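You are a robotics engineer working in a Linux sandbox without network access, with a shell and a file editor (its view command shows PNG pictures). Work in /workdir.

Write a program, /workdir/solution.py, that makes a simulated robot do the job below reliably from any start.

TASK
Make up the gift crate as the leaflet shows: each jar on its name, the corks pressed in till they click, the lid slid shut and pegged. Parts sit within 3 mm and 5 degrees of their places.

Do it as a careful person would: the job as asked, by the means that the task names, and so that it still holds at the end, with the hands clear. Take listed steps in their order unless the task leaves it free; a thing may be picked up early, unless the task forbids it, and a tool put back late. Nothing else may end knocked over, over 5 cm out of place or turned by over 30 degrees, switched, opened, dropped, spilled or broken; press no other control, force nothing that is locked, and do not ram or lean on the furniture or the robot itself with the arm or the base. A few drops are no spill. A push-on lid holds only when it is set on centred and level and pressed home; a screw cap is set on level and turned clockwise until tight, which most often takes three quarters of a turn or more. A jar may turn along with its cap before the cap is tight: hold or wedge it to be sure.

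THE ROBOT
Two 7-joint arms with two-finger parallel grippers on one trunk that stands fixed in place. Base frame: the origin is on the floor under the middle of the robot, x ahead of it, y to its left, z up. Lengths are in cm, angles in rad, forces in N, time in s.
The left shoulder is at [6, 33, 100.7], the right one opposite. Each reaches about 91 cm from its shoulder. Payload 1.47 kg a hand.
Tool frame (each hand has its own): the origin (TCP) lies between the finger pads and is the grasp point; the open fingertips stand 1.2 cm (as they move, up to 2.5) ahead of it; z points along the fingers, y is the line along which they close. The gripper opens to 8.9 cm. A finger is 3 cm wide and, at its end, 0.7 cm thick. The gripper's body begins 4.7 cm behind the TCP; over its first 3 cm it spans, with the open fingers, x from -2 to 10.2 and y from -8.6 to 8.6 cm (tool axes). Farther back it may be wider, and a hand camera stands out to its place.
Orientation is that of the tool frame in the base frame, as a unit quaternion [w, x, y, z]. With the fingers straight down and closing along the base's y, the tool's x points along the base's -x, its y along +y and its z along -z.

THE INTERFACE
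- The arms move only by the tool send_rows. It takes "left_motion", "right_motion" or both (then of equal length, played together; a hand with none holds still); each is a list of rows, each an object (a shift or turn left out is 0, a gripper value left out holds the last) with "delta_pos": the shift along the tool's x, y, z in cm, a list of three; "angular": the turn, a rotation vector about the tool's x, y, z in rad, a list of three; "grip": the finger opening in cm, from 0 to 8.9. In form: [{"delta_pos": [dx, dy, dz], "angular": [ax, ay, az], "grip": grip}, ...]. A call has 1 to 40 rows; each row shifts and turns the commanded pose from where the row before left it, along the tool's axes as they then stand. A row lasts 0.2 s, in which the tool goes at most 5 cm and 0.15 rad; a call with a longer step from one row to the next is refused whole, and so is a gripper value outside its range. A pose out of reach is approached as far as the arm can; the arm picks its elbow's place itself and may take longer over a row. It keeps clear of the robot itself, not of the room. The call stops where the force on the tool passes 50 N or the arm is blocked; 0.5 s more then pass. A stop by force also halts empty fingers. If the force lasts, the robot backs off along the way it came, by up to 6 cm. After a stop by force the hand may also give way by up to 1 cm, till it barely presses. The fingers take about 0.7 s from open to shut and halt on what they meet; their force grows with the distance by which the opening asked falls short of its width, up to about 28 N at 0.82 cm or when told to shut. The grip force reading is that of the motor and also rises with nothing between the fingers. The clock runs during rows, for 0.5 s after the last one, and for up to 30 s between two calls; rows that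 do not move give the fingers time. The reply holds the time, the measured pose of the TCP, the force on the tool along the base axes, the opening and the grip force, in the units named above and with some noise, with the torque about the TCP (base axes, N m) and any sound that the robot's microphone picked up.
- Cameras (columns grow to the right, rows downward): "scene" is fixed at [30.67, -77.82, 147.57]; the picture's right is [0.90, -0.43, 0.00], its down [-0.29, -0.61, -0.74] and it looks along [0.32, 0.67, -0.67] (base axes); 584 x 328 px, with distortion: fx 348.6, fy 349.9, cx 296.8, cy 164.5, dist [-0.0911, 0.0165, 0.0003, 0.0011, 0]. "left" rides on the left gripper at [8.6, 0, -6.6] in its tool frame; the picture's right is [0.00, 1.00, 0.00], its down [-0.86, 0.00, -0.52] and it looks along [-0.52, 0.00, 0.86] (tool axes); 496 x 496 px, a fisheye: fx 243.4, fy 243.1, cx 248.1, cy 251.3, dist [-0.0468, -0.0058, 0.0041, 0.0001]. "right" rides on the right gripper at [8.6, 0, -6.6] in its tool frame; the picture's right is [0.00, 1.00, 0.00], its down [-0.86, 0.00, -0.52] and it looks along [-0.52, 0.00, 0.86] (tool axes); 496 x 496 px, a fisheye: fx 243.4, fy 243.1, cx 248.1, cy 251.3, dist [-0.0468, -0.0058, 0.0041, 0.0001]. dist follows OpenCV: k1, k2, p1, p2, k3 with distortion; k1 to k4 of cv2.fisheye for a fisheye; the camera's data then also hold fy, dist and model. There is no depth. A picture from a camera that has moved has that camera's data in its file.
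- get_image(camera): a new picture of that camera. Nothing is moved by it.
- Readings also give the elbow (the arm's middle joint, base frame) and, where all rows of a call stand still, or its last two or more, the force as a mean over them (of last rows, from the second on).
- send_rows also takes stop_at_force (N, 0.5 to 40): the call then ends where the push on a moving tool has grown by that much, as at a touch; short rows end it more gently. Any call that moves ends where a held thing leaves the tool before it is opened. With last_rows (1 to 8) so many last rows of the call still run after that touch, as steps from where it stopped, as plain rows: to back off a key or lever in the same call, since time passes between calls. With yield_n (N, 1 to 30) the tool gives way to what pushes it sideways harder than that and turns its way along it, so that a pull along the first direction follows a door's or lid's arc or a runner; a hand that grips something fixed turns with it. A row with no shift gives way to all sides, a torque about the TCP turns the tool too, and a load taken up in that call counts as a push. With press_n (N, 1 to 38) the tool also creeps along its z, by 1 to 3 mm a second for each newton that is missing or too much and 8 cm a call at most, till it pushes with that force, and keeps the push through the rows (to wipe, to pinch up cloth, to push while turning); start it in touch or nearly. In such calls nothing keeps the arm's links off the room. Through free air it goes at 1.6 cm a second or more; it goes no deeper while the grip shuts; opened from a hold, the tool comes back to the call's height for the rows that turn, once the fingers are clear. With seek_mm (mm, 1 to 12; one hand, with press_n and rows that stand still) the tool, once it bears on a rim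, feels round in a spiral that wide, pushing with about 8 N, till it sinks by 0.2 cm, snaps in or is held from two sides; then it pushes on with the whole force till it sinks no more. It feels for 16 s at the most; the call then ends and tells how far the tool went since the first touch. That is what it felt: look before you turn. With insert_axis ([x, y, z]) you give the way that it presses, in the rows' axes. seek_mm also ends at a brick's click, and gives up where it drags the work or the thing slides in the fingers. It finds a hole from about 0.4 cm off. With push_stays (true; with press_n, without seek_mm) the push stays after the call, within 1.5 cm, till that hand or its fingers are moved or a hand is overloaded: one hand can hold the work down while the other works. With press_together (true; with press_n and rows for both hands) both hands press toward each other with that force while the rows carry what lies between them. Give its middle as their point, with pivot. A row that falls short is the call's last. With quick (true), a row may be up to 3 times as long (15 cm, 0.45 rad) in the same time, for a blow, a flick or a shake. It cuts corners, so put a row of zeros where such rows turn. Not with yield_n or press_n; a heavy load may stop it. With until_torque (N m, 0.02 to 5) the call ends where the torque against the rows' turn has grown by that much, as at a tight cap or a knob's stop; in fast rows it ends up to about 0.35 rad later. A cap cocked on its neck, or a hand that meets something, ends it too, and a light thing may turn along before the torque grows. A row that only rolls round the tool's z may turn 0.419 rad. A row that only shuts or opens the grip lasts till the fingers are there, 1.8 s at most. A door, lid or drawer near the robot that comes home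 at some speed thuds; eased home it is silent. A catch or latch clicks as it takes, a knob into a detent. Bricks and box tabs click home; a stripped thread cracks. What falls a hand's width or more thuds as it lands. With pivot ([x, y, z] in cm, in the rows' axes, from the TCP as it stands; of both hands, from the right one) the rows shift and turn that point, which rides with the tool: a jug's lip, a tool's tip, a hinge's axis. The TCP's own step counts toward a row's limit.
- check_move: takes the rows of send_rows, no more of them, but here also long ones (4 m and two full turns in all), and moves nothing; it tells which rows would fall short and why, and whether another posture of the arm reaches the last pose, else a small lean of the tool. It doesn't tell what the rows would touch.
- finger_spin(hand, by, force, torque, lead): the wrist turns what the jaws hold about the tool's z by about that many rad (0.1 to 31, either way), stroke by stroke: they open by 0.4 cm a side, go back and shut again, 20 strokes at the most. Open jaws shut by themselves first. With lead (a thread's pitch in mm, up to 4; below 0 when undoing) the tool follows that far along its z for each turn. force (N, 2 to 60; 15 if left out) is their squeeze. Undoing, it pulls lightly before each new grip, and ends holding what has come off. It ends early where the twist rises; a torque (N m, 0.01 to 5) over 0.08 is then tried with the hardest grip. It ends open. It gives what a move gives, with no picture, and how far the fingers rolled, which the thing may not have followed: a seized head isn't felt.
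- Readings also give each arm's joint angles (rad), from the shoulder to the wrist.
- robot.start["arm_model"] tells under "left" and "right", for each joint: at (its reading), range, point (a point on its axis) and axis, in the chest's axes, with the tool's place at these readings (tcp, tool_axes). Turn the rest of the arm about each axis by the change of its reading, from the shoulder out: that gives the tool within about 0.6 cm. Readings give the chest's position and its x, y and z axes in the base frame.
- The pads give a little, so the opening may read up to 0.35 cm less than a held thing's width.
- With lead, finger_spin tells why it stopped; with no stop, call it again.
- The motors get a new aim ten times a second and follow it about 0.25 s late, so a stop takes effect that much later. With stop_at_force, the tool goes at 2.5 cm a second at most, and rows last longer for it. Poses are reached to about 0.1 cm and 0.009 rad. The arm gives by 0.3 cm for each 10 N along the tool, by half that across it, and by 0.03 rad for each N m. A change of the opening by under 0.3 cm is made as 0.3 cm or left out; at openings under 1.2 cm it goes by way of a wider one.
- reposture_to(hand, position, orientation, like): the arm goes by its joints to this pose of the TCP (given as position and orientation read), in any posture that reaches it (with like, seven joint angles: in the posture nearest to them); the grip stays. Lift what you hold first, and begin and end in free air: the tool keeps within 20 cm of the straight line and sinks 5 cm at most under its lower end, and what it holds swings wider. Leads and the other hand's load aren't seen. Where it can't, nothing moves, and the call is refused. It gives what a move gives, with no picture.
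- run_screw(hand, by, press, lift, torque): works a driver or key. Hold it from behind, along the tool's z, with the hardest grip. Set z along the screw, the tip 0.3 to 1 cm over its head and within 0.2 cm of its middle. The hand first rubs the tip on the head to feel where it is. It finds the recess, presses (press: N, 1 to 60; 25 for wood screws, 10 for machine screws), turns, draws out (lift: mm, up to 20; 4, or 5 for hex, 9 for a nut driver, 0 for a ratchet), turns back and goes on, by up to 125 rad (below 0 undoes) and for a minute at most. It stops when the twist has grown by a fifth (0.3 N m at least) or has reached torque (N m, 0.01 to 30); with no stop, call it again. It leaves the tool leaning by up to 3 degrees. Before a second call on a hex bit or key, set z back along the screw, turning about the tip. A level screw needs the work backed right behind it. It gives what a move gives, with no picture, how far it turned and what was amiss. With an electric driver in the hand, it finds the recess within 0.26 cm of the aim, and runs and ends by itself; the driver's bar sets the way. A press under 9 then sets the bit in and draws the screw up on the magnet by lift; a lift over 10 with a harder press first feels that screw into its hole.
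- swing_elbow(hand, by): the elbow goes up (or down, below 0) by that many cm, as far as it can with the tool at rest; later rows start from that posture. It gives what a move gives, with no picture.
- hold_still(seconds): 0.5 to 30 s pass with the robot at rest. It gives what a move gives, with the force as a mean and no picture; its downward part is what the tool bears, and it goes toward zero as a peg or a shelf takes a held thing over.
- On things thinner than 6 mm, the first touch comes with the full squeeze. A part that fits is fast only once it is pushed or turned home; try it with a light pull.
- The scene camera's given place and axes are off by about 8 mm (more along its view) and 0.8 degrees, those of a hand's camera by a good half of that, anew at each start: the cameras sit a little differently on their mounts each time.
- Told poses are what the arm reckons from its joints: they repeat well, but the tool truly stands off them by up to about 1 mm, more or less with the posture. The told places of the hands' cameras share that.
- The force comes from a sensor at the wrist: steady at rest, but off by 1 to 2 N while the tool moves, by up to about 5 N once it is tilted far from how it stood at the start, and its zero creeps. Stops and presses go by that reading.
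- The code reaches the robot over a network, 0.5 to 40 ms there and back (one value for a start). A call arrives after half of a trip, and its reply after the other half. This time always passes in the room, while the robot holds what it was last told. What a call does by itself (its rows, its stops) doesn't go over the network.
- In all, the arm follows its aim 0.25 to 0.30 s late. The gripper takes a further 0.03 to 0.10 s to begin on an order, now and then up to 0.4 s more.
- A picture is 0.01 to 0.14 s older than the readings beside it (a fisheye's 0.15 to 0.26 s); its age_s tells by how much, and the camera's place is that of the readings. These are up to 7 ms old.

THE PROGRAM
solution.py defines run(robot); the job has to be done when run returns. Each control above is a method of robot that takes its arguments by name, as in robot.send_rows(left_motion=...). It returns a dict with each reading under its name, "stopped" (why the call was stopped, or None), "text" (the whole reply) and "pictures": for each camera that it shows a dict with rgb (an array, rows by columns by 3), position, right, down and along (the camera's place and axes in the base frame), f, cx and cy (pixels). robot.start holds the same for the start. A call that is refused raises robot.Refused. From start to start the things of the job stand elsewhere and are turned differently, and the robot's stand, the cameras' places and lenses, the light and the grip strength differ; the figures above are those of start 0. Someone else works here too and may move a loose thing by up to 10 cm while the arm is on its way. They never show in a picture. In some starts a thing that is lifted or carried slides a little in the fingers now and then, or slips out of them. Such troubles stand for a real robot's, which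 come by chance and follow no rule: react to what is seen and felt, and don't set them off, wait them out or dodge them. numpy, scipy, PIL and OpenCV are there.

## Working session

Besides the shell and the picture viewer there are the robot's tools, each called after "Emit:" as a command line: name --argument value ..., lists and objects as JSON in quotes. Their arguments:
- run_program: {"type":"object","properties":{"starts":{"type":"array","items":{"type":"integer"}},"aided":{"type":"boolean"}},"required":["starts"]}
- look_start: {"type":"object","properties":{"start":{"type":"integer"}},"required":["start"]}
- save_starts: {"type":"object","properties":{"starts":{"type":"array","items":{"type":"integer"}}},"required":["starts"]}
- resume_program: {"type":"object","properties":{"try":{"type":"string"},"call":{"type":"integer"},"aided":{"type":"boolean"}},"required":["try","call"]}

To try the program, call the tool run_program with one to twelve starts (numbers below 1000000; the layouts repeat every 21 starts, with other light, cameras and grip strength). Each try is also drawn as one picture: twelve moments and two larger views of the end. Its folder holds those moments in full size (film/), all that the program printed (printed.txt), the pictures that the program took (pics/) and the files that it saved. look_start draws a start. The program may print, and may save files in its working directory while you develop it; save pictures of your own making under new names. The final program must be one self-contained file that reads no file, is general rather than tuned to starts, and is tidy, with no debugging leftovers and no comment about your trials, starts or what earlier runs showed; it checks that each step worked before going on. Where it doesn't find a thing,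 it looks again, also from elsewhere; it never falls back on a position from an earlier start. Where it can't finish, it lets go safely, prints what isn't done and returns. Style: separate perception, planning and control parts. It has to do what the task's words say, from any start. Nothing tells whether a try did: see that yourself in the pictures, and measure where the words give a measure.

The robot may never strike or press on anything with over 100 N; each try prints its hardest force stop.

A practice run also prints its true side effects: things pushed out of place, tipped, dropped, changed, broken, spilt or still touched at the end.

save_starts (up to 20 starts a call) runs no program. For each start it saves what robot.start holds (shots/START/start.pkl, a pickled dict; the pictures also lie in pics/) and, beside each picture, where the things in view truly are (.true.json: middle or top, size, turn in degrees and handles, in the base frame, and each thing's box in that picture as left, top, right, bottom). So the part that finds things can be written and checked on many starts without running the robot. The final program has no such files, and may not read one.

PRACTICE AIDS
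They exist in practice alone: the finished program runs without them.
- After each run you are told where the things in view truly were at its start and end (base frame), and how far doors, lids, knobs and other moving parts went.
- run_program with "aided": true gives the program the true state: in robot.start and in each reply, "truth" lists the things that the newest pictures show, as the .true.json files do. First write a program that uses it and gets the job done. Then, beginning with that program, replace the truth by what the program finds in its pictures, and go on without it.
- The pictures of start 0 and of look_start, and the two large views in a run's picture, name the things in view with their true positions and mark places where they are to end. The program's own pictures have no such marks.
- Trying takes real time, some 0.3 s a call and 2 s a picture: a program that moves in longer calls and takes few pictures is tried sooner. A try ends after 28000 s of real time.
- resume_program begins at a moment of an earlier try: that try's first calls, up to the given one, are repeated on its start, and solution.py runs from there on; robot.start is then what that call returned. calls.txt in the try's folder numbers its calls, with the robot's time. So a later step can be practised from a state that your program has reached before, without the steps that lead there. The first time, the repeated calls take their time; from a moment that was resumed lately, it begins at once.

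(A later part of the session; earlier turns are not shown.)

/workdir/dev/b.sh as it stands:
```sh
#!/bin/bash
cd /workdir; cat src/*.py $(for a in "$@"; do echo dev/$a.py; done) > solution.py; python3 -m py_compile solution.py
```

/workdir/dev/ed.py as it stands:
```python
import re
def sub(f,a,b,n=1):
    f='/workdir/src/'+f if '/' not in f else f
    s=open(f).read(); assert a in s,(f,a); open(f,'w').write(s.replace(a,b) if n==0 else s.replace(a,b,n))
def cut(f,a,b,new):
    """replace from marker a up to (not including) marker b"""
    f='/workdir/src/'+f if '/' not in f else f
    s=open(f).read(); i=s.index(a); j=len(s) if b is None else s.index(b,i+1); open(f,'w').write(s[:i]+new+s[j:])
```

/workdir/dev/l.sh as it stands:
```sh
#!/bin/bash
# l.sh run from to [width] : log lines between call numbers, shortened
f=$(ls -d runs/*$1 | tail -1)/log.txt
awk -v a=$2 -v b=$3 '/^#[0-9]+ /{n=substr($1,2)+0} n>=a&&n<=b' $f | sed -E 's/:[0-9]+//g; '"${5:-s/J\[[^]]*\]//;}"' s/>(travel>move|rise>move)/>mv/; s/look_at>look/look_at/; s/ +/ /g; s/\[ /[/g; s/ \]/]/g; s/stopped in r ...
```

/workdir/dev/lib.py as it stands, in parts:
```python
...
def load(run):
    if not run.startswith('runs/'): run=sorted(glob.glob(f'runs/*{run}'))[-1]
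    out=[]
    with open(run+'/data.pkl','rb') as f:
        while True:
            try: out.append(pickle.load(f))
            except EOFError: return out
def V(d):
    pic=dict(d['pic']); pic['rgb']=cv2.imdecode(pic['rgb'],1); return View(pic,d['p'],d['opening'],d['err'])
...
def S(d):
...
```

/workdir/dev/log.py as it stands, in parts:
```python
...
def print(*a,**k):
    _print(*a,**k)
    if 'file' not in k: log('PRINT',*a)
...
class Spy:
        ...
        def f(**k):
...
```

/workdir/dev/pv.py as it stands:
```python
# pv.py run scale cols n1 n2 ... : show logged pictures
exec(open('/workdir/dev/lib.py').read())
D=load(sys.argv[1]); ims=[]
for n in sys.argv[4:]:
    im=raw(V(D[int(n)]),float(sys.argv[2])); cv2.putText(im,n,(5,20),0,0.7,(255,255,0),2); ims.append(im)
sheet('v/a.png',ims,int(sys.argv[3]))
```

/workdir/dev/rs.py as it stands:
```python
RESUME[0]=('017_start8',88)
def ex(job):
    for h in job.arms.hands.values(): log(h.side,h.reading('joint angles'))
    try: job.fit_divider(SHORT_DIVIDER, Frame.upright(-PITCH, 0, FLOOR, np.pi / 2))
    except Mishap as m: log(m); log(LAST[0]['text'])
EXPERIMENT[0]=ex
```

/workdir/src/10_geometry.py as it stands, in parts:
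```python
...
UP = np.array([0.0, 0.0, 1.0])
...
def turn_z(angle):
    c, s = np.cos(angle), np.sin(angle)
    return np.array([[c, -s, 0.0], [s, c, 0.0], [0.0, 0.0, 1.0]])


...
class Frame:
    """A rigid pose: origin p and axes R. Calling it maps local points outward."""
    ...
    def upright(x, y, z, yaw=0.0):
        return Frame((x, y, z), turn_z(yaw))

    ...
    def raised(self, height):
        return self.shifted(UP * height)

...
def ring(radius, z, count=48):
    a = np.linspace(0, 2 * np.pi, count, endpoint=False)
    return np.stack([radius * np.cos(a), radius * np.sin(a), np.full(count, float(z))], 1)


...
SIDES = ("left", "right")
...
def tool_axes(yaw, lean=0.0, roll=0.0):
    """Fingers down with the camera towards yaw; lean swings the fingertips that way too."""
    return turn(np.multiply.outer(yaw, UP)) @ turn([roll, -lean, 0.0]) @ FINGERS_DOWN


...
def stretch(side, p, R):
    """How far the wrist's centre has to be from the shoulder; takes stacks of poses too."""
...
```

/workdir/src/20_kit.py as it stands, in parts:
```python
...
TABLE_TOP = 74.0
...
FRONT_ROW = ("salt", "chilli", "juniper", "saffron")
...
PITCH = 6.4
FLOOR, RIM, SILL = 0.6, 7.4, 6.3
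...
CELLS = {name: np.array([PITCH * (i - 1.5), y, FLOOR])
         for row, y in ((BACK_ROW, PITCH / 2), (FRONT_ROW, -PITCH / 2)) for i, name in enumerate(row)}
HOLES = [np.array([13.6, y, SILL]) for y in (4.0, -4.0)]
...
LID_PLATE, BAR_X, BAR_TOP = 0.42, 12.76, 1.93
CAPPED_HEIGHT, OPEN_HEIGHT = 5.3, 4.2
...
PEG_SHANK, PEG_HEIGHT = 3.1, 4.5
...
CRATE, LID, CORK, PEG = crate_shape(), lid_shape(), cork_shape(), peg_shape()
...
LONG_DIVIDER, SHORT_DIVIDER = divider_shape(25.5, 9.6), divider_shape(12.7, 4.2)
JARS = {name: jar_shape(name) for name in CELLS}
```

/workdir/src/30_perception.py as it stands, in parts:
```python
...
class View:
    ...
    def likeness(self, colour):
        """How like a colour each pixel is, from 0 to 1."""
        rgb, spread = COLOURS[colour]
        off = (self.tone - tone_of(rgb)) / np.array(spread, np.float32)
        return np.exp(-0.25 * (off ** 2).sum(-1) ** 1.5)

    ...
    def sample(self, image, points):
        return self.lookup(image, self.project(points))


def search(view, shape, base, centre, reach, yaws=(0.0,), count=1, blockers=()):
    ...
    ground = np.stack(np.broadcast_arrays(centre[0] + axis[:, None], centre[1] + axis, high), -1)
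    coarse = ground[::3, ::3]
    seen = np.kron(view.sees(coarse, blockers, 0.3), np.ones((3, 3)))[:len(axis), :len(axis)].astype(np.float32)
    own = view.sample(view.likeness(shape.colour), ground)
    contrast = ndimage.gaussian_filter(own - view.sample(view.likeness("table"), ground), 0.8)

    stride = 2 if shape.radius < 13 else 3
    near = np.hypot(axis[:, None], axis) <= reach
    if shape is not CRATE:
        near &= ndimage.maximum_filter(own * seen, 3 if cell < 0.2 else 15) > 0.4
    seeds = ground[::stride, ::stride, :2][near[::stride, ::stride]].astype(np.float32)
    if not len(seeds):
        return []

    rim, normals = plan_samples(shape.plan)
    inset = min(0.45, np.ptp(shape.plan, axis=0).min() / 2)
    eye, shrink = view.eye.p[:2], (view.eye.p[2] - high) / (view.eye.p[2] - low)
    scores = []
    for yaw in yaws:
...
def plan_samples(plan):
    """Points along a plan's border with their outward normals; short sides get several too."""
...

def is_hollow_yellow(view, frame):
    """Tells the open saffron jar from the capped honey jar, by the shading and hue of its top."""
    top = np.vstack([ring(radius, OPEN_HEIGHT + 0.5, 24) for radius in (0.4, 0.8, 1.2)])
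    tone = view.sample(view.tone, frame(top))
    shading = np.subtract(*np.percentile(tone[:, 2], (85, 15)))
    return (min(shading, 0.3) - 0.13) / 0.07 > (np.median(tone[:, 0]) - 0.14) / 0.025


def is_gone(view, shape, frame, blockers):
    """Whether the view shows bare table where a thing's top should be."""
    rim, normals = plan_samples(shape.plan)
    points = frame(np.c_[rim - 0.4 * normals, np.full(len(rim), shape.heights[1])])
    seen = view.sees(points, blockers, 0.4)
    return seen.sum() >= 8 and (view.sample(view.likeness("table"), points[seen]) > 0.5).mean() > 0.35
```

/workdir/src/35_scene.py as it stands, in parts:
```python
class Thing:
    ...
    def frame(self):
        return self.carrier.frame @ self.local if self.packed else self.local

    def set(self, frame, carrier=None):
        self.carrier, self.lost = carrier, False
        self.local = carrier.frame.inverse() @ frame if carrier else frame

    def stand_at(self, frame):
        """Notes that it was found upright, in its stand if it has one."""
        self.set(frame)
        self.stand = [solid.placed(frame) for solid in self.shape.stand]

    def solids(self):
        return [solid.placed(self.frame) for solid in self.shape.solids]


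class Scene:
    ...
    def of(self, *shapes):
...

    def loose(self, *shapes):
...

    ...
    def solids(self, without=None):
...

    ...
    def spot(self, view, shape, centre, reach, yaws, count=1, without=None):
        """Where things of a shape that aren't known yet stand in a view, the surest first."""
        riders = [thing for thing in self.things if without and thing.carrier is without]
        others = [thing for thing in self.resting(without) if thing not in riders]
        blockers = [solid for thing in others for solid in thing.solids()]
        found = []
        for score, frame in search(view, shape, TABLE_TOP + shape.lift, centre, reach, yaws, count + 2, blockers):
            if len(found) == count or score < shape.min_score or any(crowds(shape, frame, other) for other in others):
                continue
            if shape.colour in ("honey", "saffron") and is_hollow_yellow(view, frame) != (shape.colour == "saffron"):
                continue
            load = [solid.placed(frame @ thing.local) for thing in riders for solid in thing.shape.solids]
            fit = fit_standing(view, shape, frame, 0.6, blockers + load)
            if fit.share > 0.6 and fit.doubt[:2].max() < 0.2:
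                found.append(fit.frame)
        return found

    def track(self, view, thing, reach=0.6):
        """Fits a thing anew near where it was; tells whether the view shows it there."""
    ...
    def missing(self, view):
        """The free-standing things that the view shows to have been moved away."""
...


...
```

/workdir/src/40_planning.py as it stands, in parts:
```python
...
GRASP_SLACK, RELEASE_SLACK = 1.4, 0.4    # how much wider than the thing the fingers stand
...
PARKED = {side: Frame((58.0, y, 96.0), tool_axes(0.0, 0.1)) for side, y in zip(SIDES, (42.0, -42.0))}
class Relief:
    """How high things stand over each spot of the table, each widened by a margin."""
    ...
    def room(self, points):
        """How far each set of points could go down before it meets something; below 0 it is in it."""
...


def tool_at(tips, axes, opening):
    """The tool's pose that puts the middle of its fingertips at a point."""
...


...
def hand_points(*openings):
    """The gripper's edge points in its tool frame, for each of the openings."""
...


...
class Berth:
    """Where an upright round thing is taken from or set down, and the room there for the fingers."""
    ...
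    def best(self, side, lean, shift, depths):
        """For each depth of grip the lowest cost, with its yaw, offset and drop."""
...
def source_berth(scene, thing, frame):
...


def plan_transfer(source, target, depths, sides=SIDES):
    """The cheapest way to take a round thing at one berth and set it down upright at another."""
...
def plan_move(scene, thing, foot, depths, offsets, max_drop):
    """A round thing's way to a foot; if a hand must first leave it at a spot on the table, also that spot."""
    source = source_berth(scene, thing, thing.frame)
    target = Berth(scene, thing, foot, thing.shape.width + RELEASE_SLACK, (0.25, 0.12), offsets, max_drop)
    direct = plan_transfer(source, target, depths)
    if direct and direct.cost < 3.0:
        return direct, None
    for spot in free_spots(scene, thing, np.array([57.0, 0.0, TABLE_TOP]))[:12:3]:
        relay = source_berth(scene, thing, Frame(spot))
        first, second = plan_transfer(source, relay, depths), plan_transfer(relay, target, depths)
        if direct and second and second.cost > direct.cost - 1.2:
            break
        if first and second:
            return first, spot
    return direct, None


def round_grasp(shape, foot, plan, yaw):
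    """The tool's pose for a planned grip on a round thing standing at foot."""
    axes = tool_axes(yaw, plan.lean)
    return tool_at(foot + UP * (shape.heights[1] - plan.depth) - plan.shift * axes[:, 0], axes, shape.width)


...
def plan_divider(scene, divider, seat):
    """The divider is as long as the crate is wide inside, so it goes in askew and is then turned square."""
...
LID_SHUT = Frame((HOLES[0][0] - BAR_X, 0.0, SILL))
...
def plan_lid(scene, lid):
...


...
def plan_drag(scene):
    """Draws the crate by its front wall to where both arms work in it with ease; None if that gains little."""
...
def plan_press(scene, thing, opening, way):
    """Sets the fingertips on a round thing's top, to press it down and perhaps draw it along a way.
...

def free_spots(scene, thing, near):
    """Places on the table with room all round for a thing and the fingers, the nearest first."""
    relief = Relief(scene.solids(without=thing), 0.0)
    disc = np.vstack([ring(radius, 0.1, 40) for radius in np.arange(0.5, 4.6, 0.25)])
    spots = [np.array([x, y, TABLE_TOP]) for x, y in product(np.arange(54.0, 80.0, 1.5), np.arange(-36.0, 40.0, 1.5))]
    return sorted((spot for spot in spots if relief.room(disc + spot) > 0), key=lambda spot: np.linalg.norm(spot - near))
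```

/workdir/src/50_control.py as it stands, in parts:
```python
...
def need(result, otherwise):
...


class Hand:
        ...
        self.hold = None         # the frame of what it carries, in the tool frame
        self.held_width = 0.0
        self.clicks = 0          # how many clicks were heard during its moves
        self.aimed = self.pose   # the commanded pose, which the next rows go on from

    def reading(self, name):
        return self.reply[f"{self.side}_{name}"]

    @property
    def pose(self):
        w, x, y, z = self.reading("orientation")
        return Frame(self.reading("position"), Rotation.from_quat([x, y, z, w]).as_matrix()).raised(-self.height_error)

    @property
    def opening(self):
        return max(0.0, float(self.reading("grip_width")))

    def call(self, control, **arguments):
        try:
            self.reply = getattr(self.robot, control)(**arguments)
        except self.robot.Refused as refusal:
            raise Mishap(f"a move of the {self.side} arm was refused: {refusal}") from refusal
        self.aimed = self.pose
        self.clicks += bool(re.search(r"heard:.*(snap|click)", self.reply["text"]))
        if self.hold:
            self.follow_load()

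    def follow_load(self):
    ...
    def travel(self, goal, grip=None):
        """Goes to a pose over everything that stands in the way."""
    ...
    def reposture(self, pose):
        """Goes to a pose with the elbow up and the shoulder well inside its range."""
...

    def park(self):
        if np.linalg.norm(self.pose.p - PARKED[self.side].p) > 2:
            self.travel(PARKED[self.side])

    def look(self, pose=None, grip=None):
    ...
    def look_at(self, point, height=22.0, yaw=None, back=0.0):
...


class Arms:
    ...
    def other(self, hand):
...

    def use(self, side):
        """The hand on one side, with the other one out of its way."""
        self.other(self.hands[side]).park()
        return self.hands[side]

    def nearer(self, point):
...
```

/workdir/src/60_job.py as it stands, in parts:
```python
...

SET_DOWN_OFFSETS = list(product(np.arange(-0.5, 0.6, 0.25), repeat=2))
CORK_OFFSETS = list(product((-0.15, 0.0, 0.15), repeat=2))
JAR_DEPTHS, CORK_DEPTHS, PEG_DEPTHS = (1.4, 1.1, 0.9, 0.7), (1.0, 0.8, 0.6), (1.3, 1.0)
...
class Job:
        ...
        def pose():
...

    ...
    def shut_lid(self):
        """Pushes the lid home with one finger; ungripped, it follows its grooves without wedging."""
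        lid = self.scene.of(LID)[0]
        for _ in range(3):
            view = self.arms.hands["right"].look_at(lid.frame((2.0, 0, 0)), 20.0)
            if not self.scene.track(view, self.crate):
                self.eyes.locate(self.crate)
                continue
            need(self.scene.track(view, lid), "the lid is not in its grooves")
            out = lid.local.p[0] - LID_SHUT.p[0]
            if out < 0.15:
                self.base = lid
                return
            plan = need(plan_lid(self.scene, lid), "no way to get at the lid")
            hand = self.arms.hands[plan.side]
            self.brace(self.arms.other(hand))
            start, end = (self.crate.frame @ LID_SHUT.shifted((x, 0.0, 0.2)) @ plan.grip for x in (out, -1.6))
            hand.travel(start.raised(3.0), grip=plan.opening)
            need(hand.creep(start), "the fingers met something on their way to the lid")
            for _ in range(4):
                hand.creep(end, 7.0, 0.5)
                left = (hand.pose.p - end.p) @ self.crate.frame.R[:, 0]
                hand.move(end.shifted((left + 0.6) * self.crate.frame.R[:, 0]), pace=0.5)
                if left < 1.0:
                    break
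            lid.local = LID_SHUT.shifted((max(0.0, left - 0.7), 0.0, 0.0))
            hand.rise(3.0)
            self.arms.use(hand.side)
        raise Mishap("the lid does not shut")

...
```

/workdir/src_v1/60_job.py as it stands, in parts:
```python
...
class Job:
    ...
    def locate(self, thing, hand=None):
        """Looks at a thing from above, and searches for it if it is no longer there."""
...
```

```bash
cd /workdir; dev/l.sh 017_start19 35 80 150 | grep -v "look_at>mv\|park" | head -60
```

```text
#35 74s l calibrate>move p[62.37 -6.32 86.86] a[3 0 0] F[-0.2 -0.1 -0.2] w0.0 g22.8 
 calibrate [0.2 0.11 0.5] [-0.28 0.17 -0.35] [69.15 -5.95 74.1] sh1.00 (np.float64(74.10413601349978),) 0.2s
STEP 3 finding the parts after call 35
#37 PIC 12 l survey>look_at 
#39 PIC 13 l survey>look_at 
#41 PIC 14 l survey>find>look_at 
 fit pesto2 [82.57 33.13 74] y0.0 t0.0 moved [0.02 -0.02 0] n47 sh0.94 dbt0.04 pesto jar err [-0.13 -0.07]
 fit olive2 [74.35 32.06 74] y0.0 t0.0 moved [0 0.02 0] n47 sh0.94 dbt0.04 olive jar err [0.05 -0.04]
 fit pepper2 [75.05 23.81 74] y0.0 t0.0 moved [-0.03 0 0] n48 sh0.96 dbt0.02 pepper jar err [-0.05 0.01]
 fit honey2 [75.52 15.16 74] y0.0 t0.0 moved [-0.03 0.01 0] n47 sh0.94 dbt0.02 honey jar err [0.02 0.06]
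#43 PIC 15 l survey>find>look_at 
 fit salt2 [74.96 40.4 74] y0.0 t0.0 moved [-0.05 -0.07 0] n28 sh0.41 dbt0.07 salt jar err [-1.44 -0.6]
#45 PIC 16 l survey>find>look_at 
#47 PIC 17 l survey>find>look_at 
 fit salt2 [76.35 41.08 74] y0.0 t0.0 moved [0 0.01 0] n84 sh0.99 dbt0.02 salt jar err [-0.05 0.08]
 fit chilli2 [67.06 33.38 74] y0.0 t0.0 moved [0.05 -0.03 0] n81 sh0.95 dbt0.02 chilli jar err [0.06 -0.02]
 fit juniper2 [67.12 23 74] y0.0 t0.0 moved [-0.02 -0.02 0] n78 sh0.92 dbt0.02 juniper jar err [0.02 0]
 fit saffron2 [66.62 13.71 74] y0.0 t0.0 moved [0.01 -0.04 0] n78 sh0.92 dbt0.02 saffron jar err [0.02 0.01]
 fit cork2 [60.43 16.44 74] y0.0 t0.0 moved [0.03 -0.03 0] n50 sh1.00 dbt0.02 
 fit cork2 [54.44 13.59 74] y0.0 t0.0 moved [0.04 -0.01 0] n50 sh1.00 dbt0.02 
 fit cork2 [56.67 31.51 74] y0.0 t0.0 moved [0 -0.02 0] n50 sh1.00 dbt0.02 
 fit cork2 [55.4 39.99 74] y0.0 t0.0 moved [0 -0.01 0] n50 sh1.00 dbt0.02 
#50 PIC 18 r survey>find>look_at 
 fit wood15 [80.76 -42.62 74] y-86.7 t0.0 moved [-0.06 -0.64 0] n215 sh0.60 dbt0.03 sliding lid err [0.16 -3.42]
#52 PIC 19 r survey>find>look_at 
#54 PIC 20 r survey>find>look_at 
#56 PIC 21 r survey>find>look_at 
#58 PIC 22 r survey>find>look_at 
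#61 PIC 23 l survey>find>look_at 
#64 PIC 24 r survey>find>look_at 
 fit wood15 [80.74 -42.58 74] y-86.7 t0.0 moved [-0.08 -0.59 0] n213 sh0.59 dbt0.03 sliding lid err [0.14 -3.38]
#66 PIC 25 r survey>find>look_at 
#68 PIC 26 r survey>find>look_at 
#70 PIC 27 r survey>find>look_at 
#72 PIC 28 r survey>find>look_at 
#75 PIC 29 l survey>find>look_at 
#77 PIC 30 l survey>find>look_at 
#79 PIC 31 l survey>find>look_at 
```

```bash
cd /workdir && rm -f v/a.png; python3 dev/pv.py 017_start19 0.9 3 12 14 18 19 21 24; dev/l.sh 017_start13 35 75 150 | grep -v "look_at>mv\|park" | grep "wood\|PIC" | head -24
```

```text
#37 PIC 12 l survey>look_at 
#39 PIC 13 l survey>find>look_at 
#41 PIC 14 l survey>find>look_at 
#43 PIC 15 l survey>find>look_at 
#45 PIC 16 l survey>find>look_at 
#48 PIC 17 r survey>find>look_at 
 fit wood15 [80.17 -41.01 74] y-96.4 t0.0 moved [-0.05 -0.82 0] n213 sh0.59 dbt0.02 sliding lid err [-0.43 -3.41]
#50 PIC 18 r survey>find>look_at 
#52 PIC 19 r survey>find>look_at 
#54 PIC 20 r survey>find>look_at 
#56 PIC 21 r survey>find>look_at 
#59 PIC 22 l survey>find>look_at 
#62 PIC 23 r survey>find>look_at 
 fit wood15 [80.14 -41.04 74] y-96.5 t0.0 moved [-0.08 -0.86 0] n213 sh0.59 dbt0.03 sliding lid err [-0.46 -3.44]
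#64 PIC 24 r survey>find>look_at 
#66 PIC 25 r survey>find>look_at 
#68 PIC 26 r survey>find>look_at 
#70 PIC 27 r survey>find>look_at 
#73 PIC 28 l survey>find>look_at 
#75 PIC 29 l survey>find>look_at 
```

View /workdir/v/a.png

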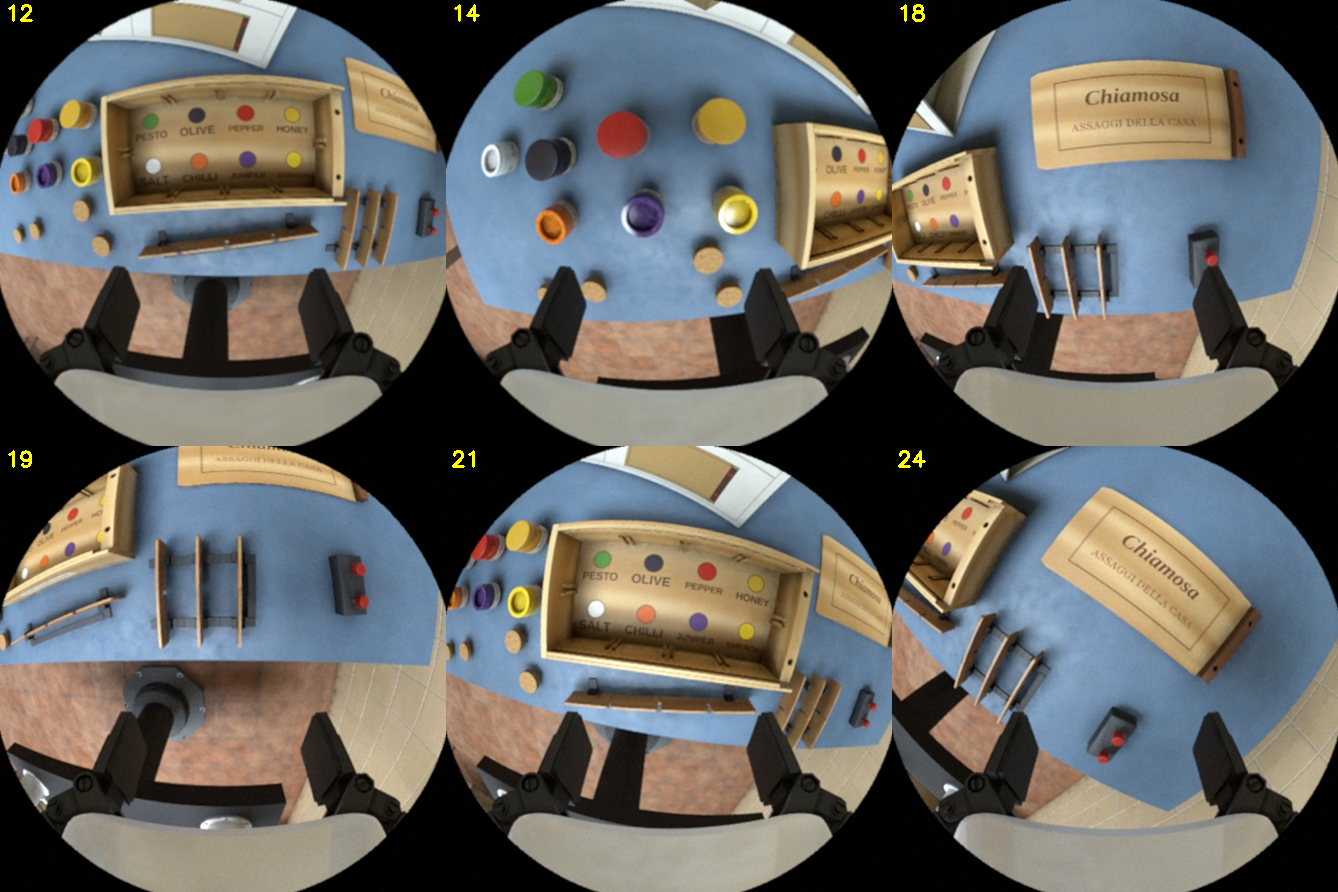

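```bash
cd /workdir && dev/l.sh 017_start23 35 62 150 | grep -v "look_at>mv\|park" | head -24; n=$(grep -n "STEP 5" runs/017_start23/log.txt | head -1 | sed 's/.*call //'); dev/l.sh 017_start23 $((n-2)) $((n+8)) 150
```

```text
#35 74s l calibrate>move p[65.6 -3.06 86.9] a[-3 0 -0] F[-0.3 -0.2 0] w0.0 g15.5 
 calibrate [-0.32 0.36 -0.39] [-0.42 -0.26 0.47] [72.36 -3.38 74.17] sh1.00 (np.float64(74.18413601349977),) 0.4s
STEP 3 finding the parts after call 35
#37 PIC 12 l survey>look_at 
#39 PIC 13 l survey>look_at 
#41 PIC 14 l survey>look_at 
#43 PIC 15 l survey>find>look_at 
 fit pesto2 [75.08 36.28 74] y0.0 t0.0 moved [0.06 0 0] n49 sh0.98 dbt0.04 pesto jar err [0.08 -0.32]
 fit olive2 [76.21 28.94 74] y0.0 t0.0 moved [-0.01 0.03 0] n45 sh0.90 dbt0.04 olive jar err [0.01 -0.26]
 fit pepper2 [82.44 23.34 74] y0.0 t0.0 moved [0.02 -0.01 0] n49 sh0.98 dbt0.02 pepper jar err [-0.06 -0.26]
 fit honey2 [74.27 19.95 74] y0.0 t0.0 moved [-0.01 0 0] n50 sh1.00 dbt0.02 honey jar err [-0.03 -0.25]
 fit salt2 [67.42 29.2 74] y0.0 t0.0 moved [0.07 0.01 0] n78 sh0.92 dbt0.02 chilli jar err [0.02 -0.2]
#45 PIC 16 l survey>find>look_at 
#47 PIC 17 l survey>find>look_at 
#49 PIC 18 l survey>find>look_at 
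#51 PIC 19 l survey>find>look_at 
#54 PIC 20 r survey>find>look_at 
#56 PIC 21 r survey>find>look_at 
#58 PIC 22 r survey>find>look_at 
#60 PIC 23 r survey>find>look_at 
#62 PIC 24 r survey>find>look_at 
#216 350s r bring_crate_near>leave>mv p[65.72 -1.92 85.77] a[-88 0 -0] F[-0.2 -0.2 0.1] w1.95 g0.0 
#217 354s r look_at>mv p[65.35 -3.36 88.1] a[12 10 -0] F[0 0 0.1] w8.85 g0.1 
#218 PIC 93 r bring_crate_near>locate>look_at 
 fit wood16 [72.46 -1.82 74] y-88.0 t0.0 moved [-0.03 -0.05 0] n495 sh0.98 dbt0.01 gift crate err [-0.03 -0.02]
STEP 5 the long divider after call 218
#219 357s r look_at>mv p[51.67 -9.97 88.5] a[13 10 0] F[0.1 0 0] w8.85 g0.1 
#220 PIC 94 r fit_divider>locate>look_at 
 fit wood13 [58.76 -8.36 74.4] y-97.0 t0.0 moved [-0.04 0.02 0] n115 sh1.00 dbt0.12 long divider err [0.06 -0.06]
 plan_rigid right c0.4 [3.63 0 4.47] [180 10 0] to [72.46 -1.82 74.6] 0.0s
#221 360s r take>look>mv p[58.35 -11.93 83.2] a[83 10 -0] F[-0.2 -0.1 0] w2.04 g0.0 
#222 PIC 95 r fit_divider>take>look 
 fit wood13 [58.76 -8.4 74.4] y-97.0 t0.0 moved [-0.01 -0.05 0] n113 sh1.00 dbt0.09 long divider err [0.06 -0.1]
PRINT Trouble with the long divider: the long divider or a neighbour has moved.
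STEP 5 the long divider after call 222
#223 364s r let_go>park>mv p[58.06 -42.01 96.12] a[0 6 0] F[0 -0.2 0.1] w2.04 g0.0 
#224 367s r look_at>mv p[51.63 -9.96 88.5] a[13 10 -0] F[0.1 -0.3 -0.1] w8.88 g0.0 
#225 PIC 96 r fit_divider>locate>look_at 
 fit wood13 [58.77 -8.36 74.4] y-97.0 t0.0 moved [0.02 0.05 0] n115 sh1.00 dbt0.12 long divider err [0.07 -0.06]
 plan_rigid right c0.4 [3.63 0 4.47] [180 10 0] to [72.46 -1.82 74.6] 0.0s
#226 371s r take>look>mv p[58.35 -11.94 83.26] a[83 10 0] F[0 -0.1 0] w1.95 g0.1 
```

```bash
cd /workdir && rm -f v/a.png; python3 dev/pv.py 017_start23 0.9 3 12 15 16 95; python3 - <<'E'
exec(open('/workdir/dev/lib.py').read())
D=load('017_start23'); d=D[95]; v=V(d); sc=S(d)
print([(t.name,t.frame.p) for t in sc.missing(v)]); print([(t.name,t.frame.p[:2].round(1).tolist()) for t in sc.things])
print([(t['name'],np.round(t['centre'][:2],1).tolist()) for t in D[15]['truth']])
E
```

```text
[('crate', array([72.459, -1.824, 74.   ]))]
[('crate', [72.5, -1.8]), ('pesto jar', [75.1, 36.3]), ('olive jar', [76.2, 29.0]), ('pepper jar', [82.4, 23.3]), ('honey jar', [74.2, 19.9]), ('salt jar', [67.6, 38.6]), ('chilli jar', [67.3, 29.2]), ('juniper jar', [66.8, 22.7]), ('saffron jar', [65.7, 15.4]), ('cork', [58.7, 9.2]), ('cork', [60.7, 23.4]), ('cork', [53.3, 19.3]), ('cork', [58.3, 34.7]), ('lid', [75.1, -39.4]), ('long divider', [58.8, -8.4]), ('short divider', [56.8, -36.0]), ('short divider', [56.7, -31.6]), ('short divider', [56.8, -27.2]), ('peg', [55.5, -47.2]), ('peg', [59.4, -48.3])]
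[('gift crate', [72.5, -3.6]), ('long divider', [58.7, -8.3]), ('short divider', [56.8, -27.2]), ('short divider', [56.8, -31.6]), ('short divider', [56.7, -36.0]), ('pesto jar', [75.0, 36.6]), ('olive jar', [76.2, 29.2]), ('pepper jar', [82.5, 23.6]), ('honey jar', [74.3, 20.2]), ('salt jar', [67.6, 38.8]), ('chilli jar', [67.4, 29.4]), ('juniper jar', [66.8, 22.9]), ('saffron jar', [65.8, 15.6]), ('sliding lid', [75.1, -39.4]), ('lid peg', [55.5, -47.3]), ('lid peg', [59.4, -48.3])]
```

View /workdir/v/a.png

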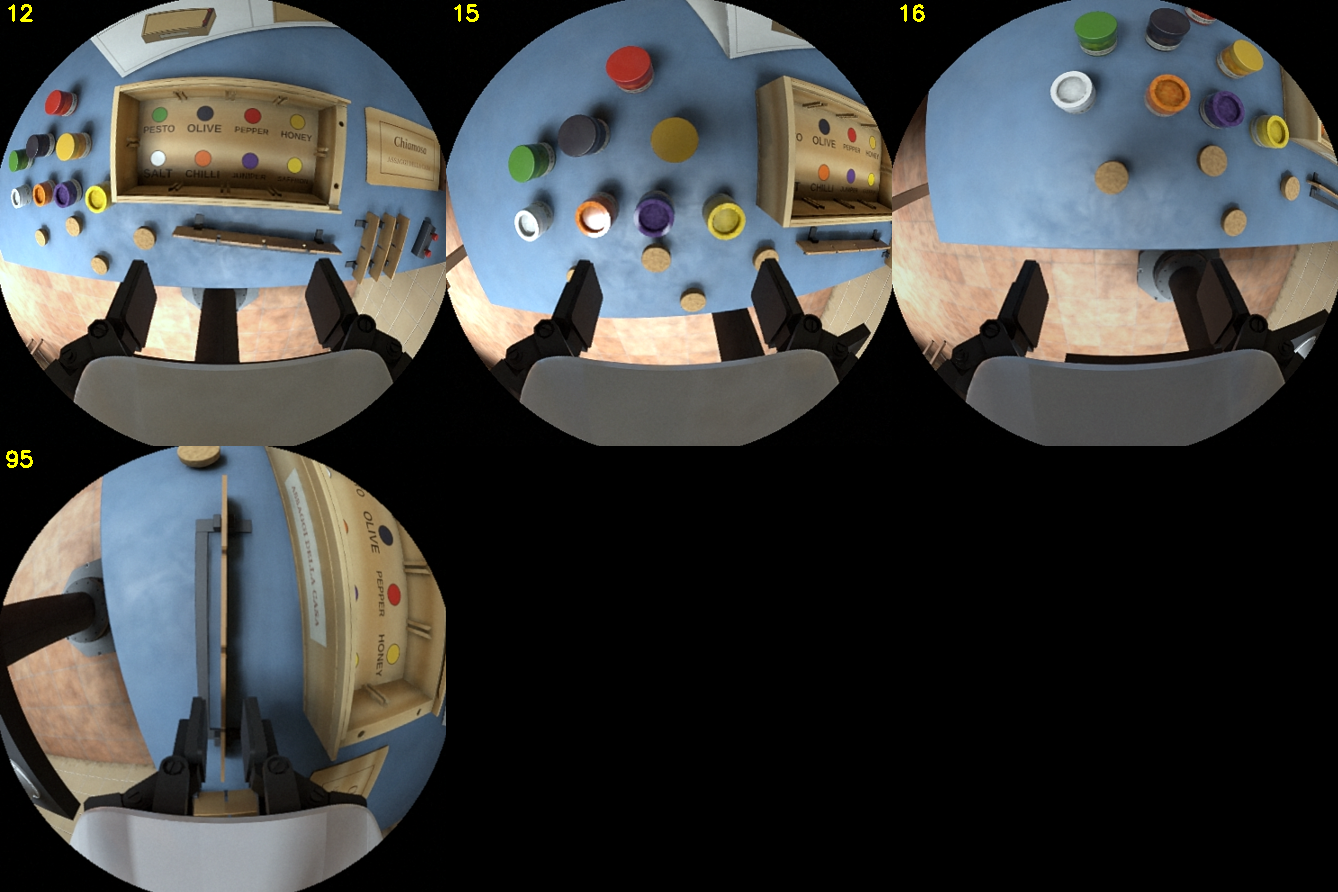

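```bash
cd /workdir && cat >> dev/lib.py <<'E'
def states(run):
    run=sorted(glob.glob(f'runs/*{run}'))[-1]; out=[]
    with open(run+'/states.pkl','rb') as f:
        while True:
            try: out.append(pickle.load(f))
            except EOFError: return out
E
python3 - <<'E'
exec(open('/workdir/dev/lib.py').read())
for run,name in (('017_start13','pesto'),('017_start14','saffron')):
    st=states(run)[-2]; sc=S(st); jar=sc.of(JARS[name])[0]
    print(run,st['call'],jar.frame.p,sc.crate.frame.p,np.degrees(sc.crate.frame.yaw),[f.frame.p for f in sc.fixtures[:1]],np.degrees(sc.fixtures[0].frame.yaw))
    src=source_berth(sc,jar,jar.frame); tg=Berth(sc,jar,sc.crate.frame@Frame(CELLS[name]),jar.shape.width+RELEASE_SLACK,(0.25,0.12),SET_DOWN_OFFSETS,0.45)
    for side in SIDES:
        for lean in np.radians([0,10,20,30,40,50,60]):
            print(side,round(np.degrees(lean)),[[''.join('x' if o else '.' for o in b.best(side,lean,sh,JAR_DEPTHS)) for sh in (-0.8,0,0.8)] for b in (src,tg)])
    sp=free_spots(sc,jar,np.array([57.0,0,74]))[:12:3]; print(sp)
E
```

```text
017_start13 272 [95.211 32.259 74.   ] [68.373 -6.456 74.   ] -93.69036951716745 [array([92.124,  5.222, 74.75 ])] -91.00508533141306
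left 0 [['....', '....', '....'], ['....', '....', '....']]
left 10 [['....', '....', '....'], ['....', '....', 'xxxx']]
left 20 [['....', '....', '....'], ['....', 'xxxx', 'xxxx']]
left 30 [['....', '....', '....'], ['....', '.xxx', '.xxx']]
left 40 [['....', '....', '....'], ['xxxx', '.xxx', '....']]
left 50 [['....', '....', '....'], ['xxxx', 'xxxx', '..xx']]
left 60 [['....', '....', '....'], ['xxxx', '.xxx', '....']]
right 0 [['....', '....', '....'], ['....', '....', '....']]
right 10 [['....', '....', '....'], ['....', '....', 'xxxx']]
right 20 [['....', '....', '....'], ['....', 'xxxx', 'xxxx']]
right 30 [['....', '....', '....'], ['....', '.xxx', '.xxx']]
right 40 [['....', '....', '....'], ['xxxx', '.xxx', '....']]
right 50 [['....', '....', '....'], ['xxxx', 'xxxx', '..xx']]
right 60 [['....', '....', '....'], ['xxxx', '.xxx', '....']]
[array([60., 15., 74.]), array([ 67.5, -25.5,  74. ]), array([ 69., -27.,  74.]), array([ 67.5, -30. ,  74. ])]
017_start14 352 [67.535 14.016 74.   ] [69.331 -4.442 74.   ] -95.0665577292863 [array([97.747, -9.738, 74.75 ])] -99.79383124592697
left 0 [['xxxx', 'xxxx', 'xxxx'], ['....', '....', '....']]
left 10 [['xxxx', 'xxxx', 'xxxx'], ['....', '....', '....']]
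left 20 [['xxxx', 'xxxx', 'xxxx'], ['....', '....', '....']]
left 30 [['xxxx', 'xxxx', 'xxxx'], ['....', '....', '....']]
left 40 [['xxxx', 'xxxx', 'xxxx'], ['....', '....', '....']]
left 50 [['xxxx', 'xxxx', 'xxxx'], ['....', '....', '....']]
left 60 [['xxxx', 'xxxx', 'xxxx'], ['....', '....', '....']]
right 0 [['....', '....', '....'], ['..xx', '....', '....']]
right 10 [['....', '....', '....'], ['...x', '....', '....']]
right 20 [['xxxx', '...x', '....'], ['....', '....', '....']]
right 30 [['xxxx', 'xxxx', '.xxx'], ['....', '....', '....']]
right 40 [['xxxx', 'xxxx', 'xxxx'], ['....', '....', '....']]
right 50 [['xxxx', 'xxxx', 'xxxx'], ['....', '....', '....']]
right 60 [['xxxx', 'xxxx', 'xxxx'], ['....', '....', '....']]
[array([66., 15., 74.]), array([69., 15., 74.]), array([66., 18., 74.]), array([67.5, 18. , 74. ])]
```

```bash
cd /workdir && python3 - <<'E'
exec(open('dev/ed.py').read())
sub('src/30_perception.py',"    if shape is not CRATE:\n        near &= ndimage.maximum_filter(own * seen, 3 if cell < 0.2 else 15) > 0.4\n",
"    if cell < 0.2:\n        near &= ndimage.maximum_filter(own * seen, 3 + 2 * int(shape.width / 0.25)) > 0.4\n")
cut('src/30_perception.py',"def is_hollow_yellow","def is_gone",'''def jar_colour(view, frame, shape):
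    """Which jar it is that stands there, by the rim of its top, which glare seldom reaches."""
    rim = frame(ring(1.7, shape.heights[1]))
    name = max(JARS, key=lambda name: view.sample(view.likeness(name), rim).mean())
    if name not in ("honey", "saffron"):
        return name
    tone = view.sample(view.tone, frame(np.vstack([ring(radius, OPEN_HEIGHT + 0.5, 24) for radius in (0.4, 0.8, 1.2)])))
    shading = np.subtract(*np.percentile(tone[:, 2], (85, 15)))
    hollow = (min(shading, 0.3) - 0.13) / 0.07 > (np.median(tone[:, 0]) - 0.14) / 0.025
    return "saffron" if hollow else "honey"


''')
sub('src/30_perception.py','''    """Whether the view shows bare table where a thing's top should be."""
    rim, normals = plan_samples(shape.plan)
    points = frame(np.c_[rim - 0.4 * normals, np.full(len(rim), shape.heights[1])])''','''    """Whether the view shows bare table where a thing should be."""
    rim, normals = plan_samples(shape.plan)
    points = frame(np.c_[rim - 0.4 * normals, np.full(len(rim), min(shape.heights[1], 5.3) - 0.3)])''')
sub('src/35_scene.py','''shape.colour in ("honey", "saffron") and is_hollow_yellow(view, frame) != (shape.colour == "saffron")''','''shape in JARS.values() and jar_colour(view, frame, shape) != shape.colour''')
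sub('src/50_control.py','''    def park(self):
        if np.linalg.norm(self.pose.p - PARKED[self.side].p) > 2:
            self.travel(PARKED[self.side])
''','''    @property
    def contorted(self):
        """Whether the arm has drifted into a posture that costs it reach, as with its wrist bent backwards."""
        joints = self.reading("joint angles")
        return joints[5] < 0.1 or abs(joints[4]) > 1.8 or abs(joints[2]) > 1.5

    def park(self):
        if np.linalg.norm(self.pose.p - PARKED[self.side].p) > 2:
            self.travel(PARKED[self.side])
        if self.contorted:
            self.reposture(PARKED[self.side])
''')
sub('src/50_control.py','''        self.other(self.hands[side]).park()
        return self.hands[side]
''','''        hand = self.hands[side]
        self.other(hand).park()
        if hand.contorted and not hand.hold:
            hand.park()
        return hand
''')
sub('src/60_job.py','''            view = self.arms.hands["right"].look_at(lid.frame((2.0, 0, 0)), 20.0)
            if not self.scene.track(view, self.crate):
                self.eyes.locate(self.crate)
                continue
            need(''','''            self.eyes.locate(self.crate, self.arms.hands["right"])
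            view = self.arms.hands["right"].look_at(lid.frame((2.0, 0, 0)), 20.0)
            self.scene.track(view, self.crate)
            need(''')
E
python3 - <<'E'
exec(open('/workdir/dev/lib.py').read())
st=states('017_start13')[-2]; sc=S(st); jar=sc.of(JARS['pesto'])[0]
for lean in (45,50,55,60,65):
  for yaw in (0,-15):
    for shift,depth in ((0,1.4),(0.8,0.7),(1.1,0.5)):
        ax=tool_axes(np.radians(yaw),np.radians(lean)); p=tool_at(jar.frame.p+UP*(5.3-depth)-shift*ax[:,0],ax,4.16)
        print(lean,yaw,shift,round(stretch('left',p.p,ax),1),round(stretch('left',p.p+UP*8.6,ax),1),Relief(sc.solids(jar),0.25).room(p(hand_points(5.5))).round(1),end=' | ')
  print()
E
```

```text
45 0 0 65.3 64.7 -12.5 | 45 0 0.8 64.7 64.1 -12.4 | 45 0 1.1 64.5 63.9 -10.9 | 45 -15 0 65.8 65.2 -8.5 | 45 -15 0.8 65.2 64.7 -5.5 | 45 -15 1.1 65.0 64.5 -5.5 | 
50 0 0 64.6 63.6 -12.7 | 50 0 0.8 64.1 63.1 -11.1 | 50 0 1.1 63.9 62.9 -11.2 | 50 -15 0 65.0 64.2 -7.7 | 50 -15 0.8 64.5 63.7 -5.9 | 50 -15 1.1 64.3 63.5 -4.4 | 
55 0 0 64.1 62.9 -11.5 | 55 0 0.8 63.7 62.4 -11.5 | 55 0 1.1 63.5 62.2 -10.0 | 55 -15 0 64.4 63.3 -6.3 | 55 -15 0.8 64.0 62.9 -4.8 | 55 -15 1.1 63.8 62.7 -4.8 | 
60 0 0 64.0 62.4 -11.8 | 60 0 0.8 63.6 62.0 -10.3 | 60 0 1.1 63.4 61.9 -10.3 | 60 -15 0 64.1 62.8 -5.2 | 60 -15 0.8 63.7 62.4 -3.6 | 60 -15 1.1 63.6 62.2 -3.6 | 
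65 0 0 64.1 62.2 -11.8 | 65 0 0.8 63.8 61.9 -10.6 | 65 0 1.1 63.7 61.8 -10.7 | 65 -15 0 64.0 62.4 -4.0 | 65 -15 0.8 63.7 62.1 -4.0 | 65 -15 1.1 63.6 62.0 -4.1 | 
```

```bash
cd /workdir && python3 - <<'E'
exec(open('dev/ed.py').read())
cut('src/40_planning.py',"    for spot in free_spots(scene, thing, np.array([57.0","def round_grasp",'''    spots = free_spots(scene, thing, np.array([54.0, 0.0, TABLE_TOP]), 3.2)
    for spot in spots[:4 if direct else 14]:
        relay = source_berth(scene, thing, Frame(spot))
        second = plan_transfer(relay, target, depths)
        if second and (not direct or second.cost < direct.cost - 1.2):
            first = plan_transfer(source, relay, depths)
            if first:
                return first, spot
    return direct, None


''')
s=open('src/40_planning.py').read()
s=s[:s.index("def free_spots")]+'''def free_spots(scene, thing, near, radius):
    """Places on the table with this much room all round, the nearest first and no two close together."""
    relief = Relief(scene.solids(without=thing), 0.0)
    disc = np.vstack([ring(r, 0.1, int(12 * r) + 6) for r in np.linspace(0.2, radius, int(radius / 0.25))])
    spots = []
    for spot in sorted(product(np.arange(54.0, 84.0), np.arange(-44.0, 46.0), [TABLE_TOP]),
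                       key=lambda spot: np.linalg.norm(near - spot)):
        if all(np.hypot(*(other - spot)[:2]) > 2.5 for other in spots) and relief.room(disc + spot) > 0:
            spots.append(np.array(spot))
            if len(spots) == 14:
                break
    return spots
'''
open('src/40_planning.py','w').write(s)
sub('src/60_job.py',"np.arange(-0.5, 0.6, 0.25)","np.arange(-0.75, 0.8, 0.25)")
E
cat > dev/t_plan.py <<'E'
exec(open('/workdir/dev/lib.py').read())
rng=np.random.default_rng(int(sys.argv[1]))
def overlaps(sc,t,fr,m=0.5):
    if fr(t.shape.underside)[:,0].min()<50.5: return True
    return Relief(sc.solids(t),m).room(fr.raised(0.1)(np.vstack([t.shape.underside*k for k in (1,.8,.6,.4,.2)])))<0
def shove(sc,t):
    for _ in range(30):
        a=rng.uniform(0,6.28); fr=Frame(t.frame.p+rng.uniform(5,10)*turn_z(a)[:,0],turn_z(t.frame.yaw+rng.uniform(-.2,.2)))
        if not overlaps(sc,t,fr): t.stand_at(fr); return
for run in sorted(glob.glob('runs/017*'))[int(sys.argv[1])%2::2]:
    L=[s for s in states(run[5:]) if s['step']==4]
    if not L: continue
    sc=S(L[0]); out=[]; t0=time.time()
    if rng.random()<0.7: shove(sc,sc.crate)
    def drag():
        p=plan_drag(sc)
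        if p: sc.crate.set(p.journey[-1]); out.append('drag')
    drag()
    for shape,seat in [(LONG_DIVIDER,Frame((0,0,FLOOR)))]+[(SHORT_DIVIDER,Frame.upright(k*PITCH,0,FLOOR,np.pi/2)) for k in (-1,0,1)]:
        d=sc.loose(shape)[0]; p=plan_divider(sc,d,seat); out.append('d%.1f'%p.cost if p else 'D-FAIL'); d.set(sc.crate.frame@seat,sc.crate)
    drag()
    def move(t,foot,*a):
        for _ in range(3):
            p,spot=plan_move(sc,t,sc.crate.frame@Frame(foot),*a)
            if not p: out.append(t.name+'-FAIL'+str(t.frame.p[:2].round())); break
            if spot is None: out.append('%s%.1f'%(p.side[0],p.cost)); break
            out.append('>'); t.set(Frame(spot))
        t.set(sc.crate.frame@Frame(foot),sc.crate)
    for n in CELLS:
        j=sc.of(JARS[n])[0]
        if rng.random()<0.3: shove(sc,j)
        move(j,CELLS[n],JAR_DEPTHS,SET_DOWN_OFFSETS,0.45)
        if not all(plan_press(sc,j,2.4,np.array(w)) for w in ((.5,0,0),(-.5,0,0),(0,.5,0),(0,-.5,0))): out.append('P-FAIL')
    for n in FRONT_ROW:
        c=sc.loose(CORK)[0]
        if rng.random()<0.3: shove(sc,c)
        move(c,CELLS[n]+UP*3.6,CORK_DEPTHS,CORK_OFFSETS,0.0)
    lid=sc.of(LID)[0]
    if rng.random()<0.3: shove(sc,lid)
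    p=plan_lid(sc,lid); out.append('lid%s%.1f'%(p.side[0],p.cost) if p else 'LID-FAIL'); lid.set(sc.crate.frame@LID_SHUT,sc.crate)
    for h in HOLES: move(sc.loose(PEG)[0],h+UP*(BAR_TOP-PEG_SHANK),PEG_DEPTHS,((0,0),),0.0)
    print(run[9:],sc.crate.frame.p[:2].round(),round(np.degrees(sc.crate.frame.yaw)),' '.join(out),'%.0fs'%(time.time()-t0),flush=True)
E
export OMP_NUM_THREADS=1; (python3 dev/t_plan.py 0 > /tmp/p0 2>&1 & python3 dev/t_plan.py 1 > /tmp/p1 2>&1; wait); cat /tmp/p0 /tmp/p1
```

```text
start11 [71. -9.] -74 drag d0.0 d0.2 d0.2 d0.2 l2.8 l0.8 l1.0 l2.6 l3.6 l2.9 > r2.3 > r3.9 l0.8 l0.2 r0.0 > r1.4 lidr0.3 r0.6 r0.5 23s
start14 [70. -5.] -93 drag d0.1 d0.3 d0.3 d0.3 l2.9 l0.5 l0.8 l2.8 > l3.6 l2.0 l2.9 > r3.6 l0.9 l0.0 r0.0 l2.3 lidr0.1 r0.5 r0.5 24s
start17 [71. -6.] -81 drag d0.1 d0.3 d0.2 d0.2 l2.1 l0.7 l1.0 l2.8 l3.5 l2.6 > r2.0 > r3.6 l0.9 l0.1 l0.7 l2.9 lidr0.5 r0.6 r0.5 24s
start2 [70. -3.] -95 drag d0.2 d0.4 d0.3 d0.3 drag l2.0 l0.5 l0.7 l2.6 l3.6 l2.0 l2.5 > r3.6 l0.9 l0.0 r0.1 l2.3 lidr0.6 r0.5 r0.5 23s
start3 [70. -4.] -96 drag d0.0 d0.3 d0.2 d0.2 l1.9 l0.7 l0.7 l2.6 l4.2 l2.0 l2.9 > r3.6 l0.9 l0.0 l0.1 l2.2 lidr0.2 r0.5 r0.5 22s
start7 [71. -3.] -85 d0.2 d0.4 d0.3 d0.3 l1.9 l0.5 l1.0 l2.7 l3.6 l2.5 l2.9 > r3.6 l0.9 l0.1 l0.2 l2.3 lidr0.1 r0.6 r0.5 19s
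start13 [70. -6.] -94 d0.1 d0.3 d0.3 d0.3 l1.9 l0.7 l0.8 l2.6 l3.6 l2.5 l2.9 > r3.6 l0.9 r0.0 l0.2 l2.3 lidr0.2 r0.5 r0.5 20s
start15 [72. -7.] -77 drag d0.2 d0.2 d0.2 d0.2 l2.3 l0.8 l1.1 l2.5 l3.8 l2.9 > r2.0 r4.8 l0.9 l0.2 r0.5 > r1.0 lidr0.3 r0.6 r0.5 20s
start23 [73. -3.] -87 drag d0.4 d0.5 d0.4 d0.3 l2.3 l0.7 l1.0 l2.7 l3.6 l2.6 > r2.0 > r3.6 l0.9 l0.1 r0.1 l2.2 lidr0.1 r0.6 r0.5 22s
start6 [71.  1.] -89 drag d0.4 d0.5 d0.4 d0.3 l2.6 l0.3 l0.9 l2.9 l3.6 l2.0 l2.5 > r3.6 l0.9 l0.0 l0.1 l2.2 lidr0.0 r0.6 r0.5 20s
start8 [72. -2.] -86 drag d0.5 d0.5 d0.3 d0.3 drag l2.5 l0.7 l0.8 l2.7 l3.6 l2.5 l2.9 > r3.6 l0.9 l0.1 l0.2 l2.6 lidr0.0 r0.6 r0.5 21s
```

```bash
cd /workdir && dev/b.sh log skip
```

```text
(no output)
```

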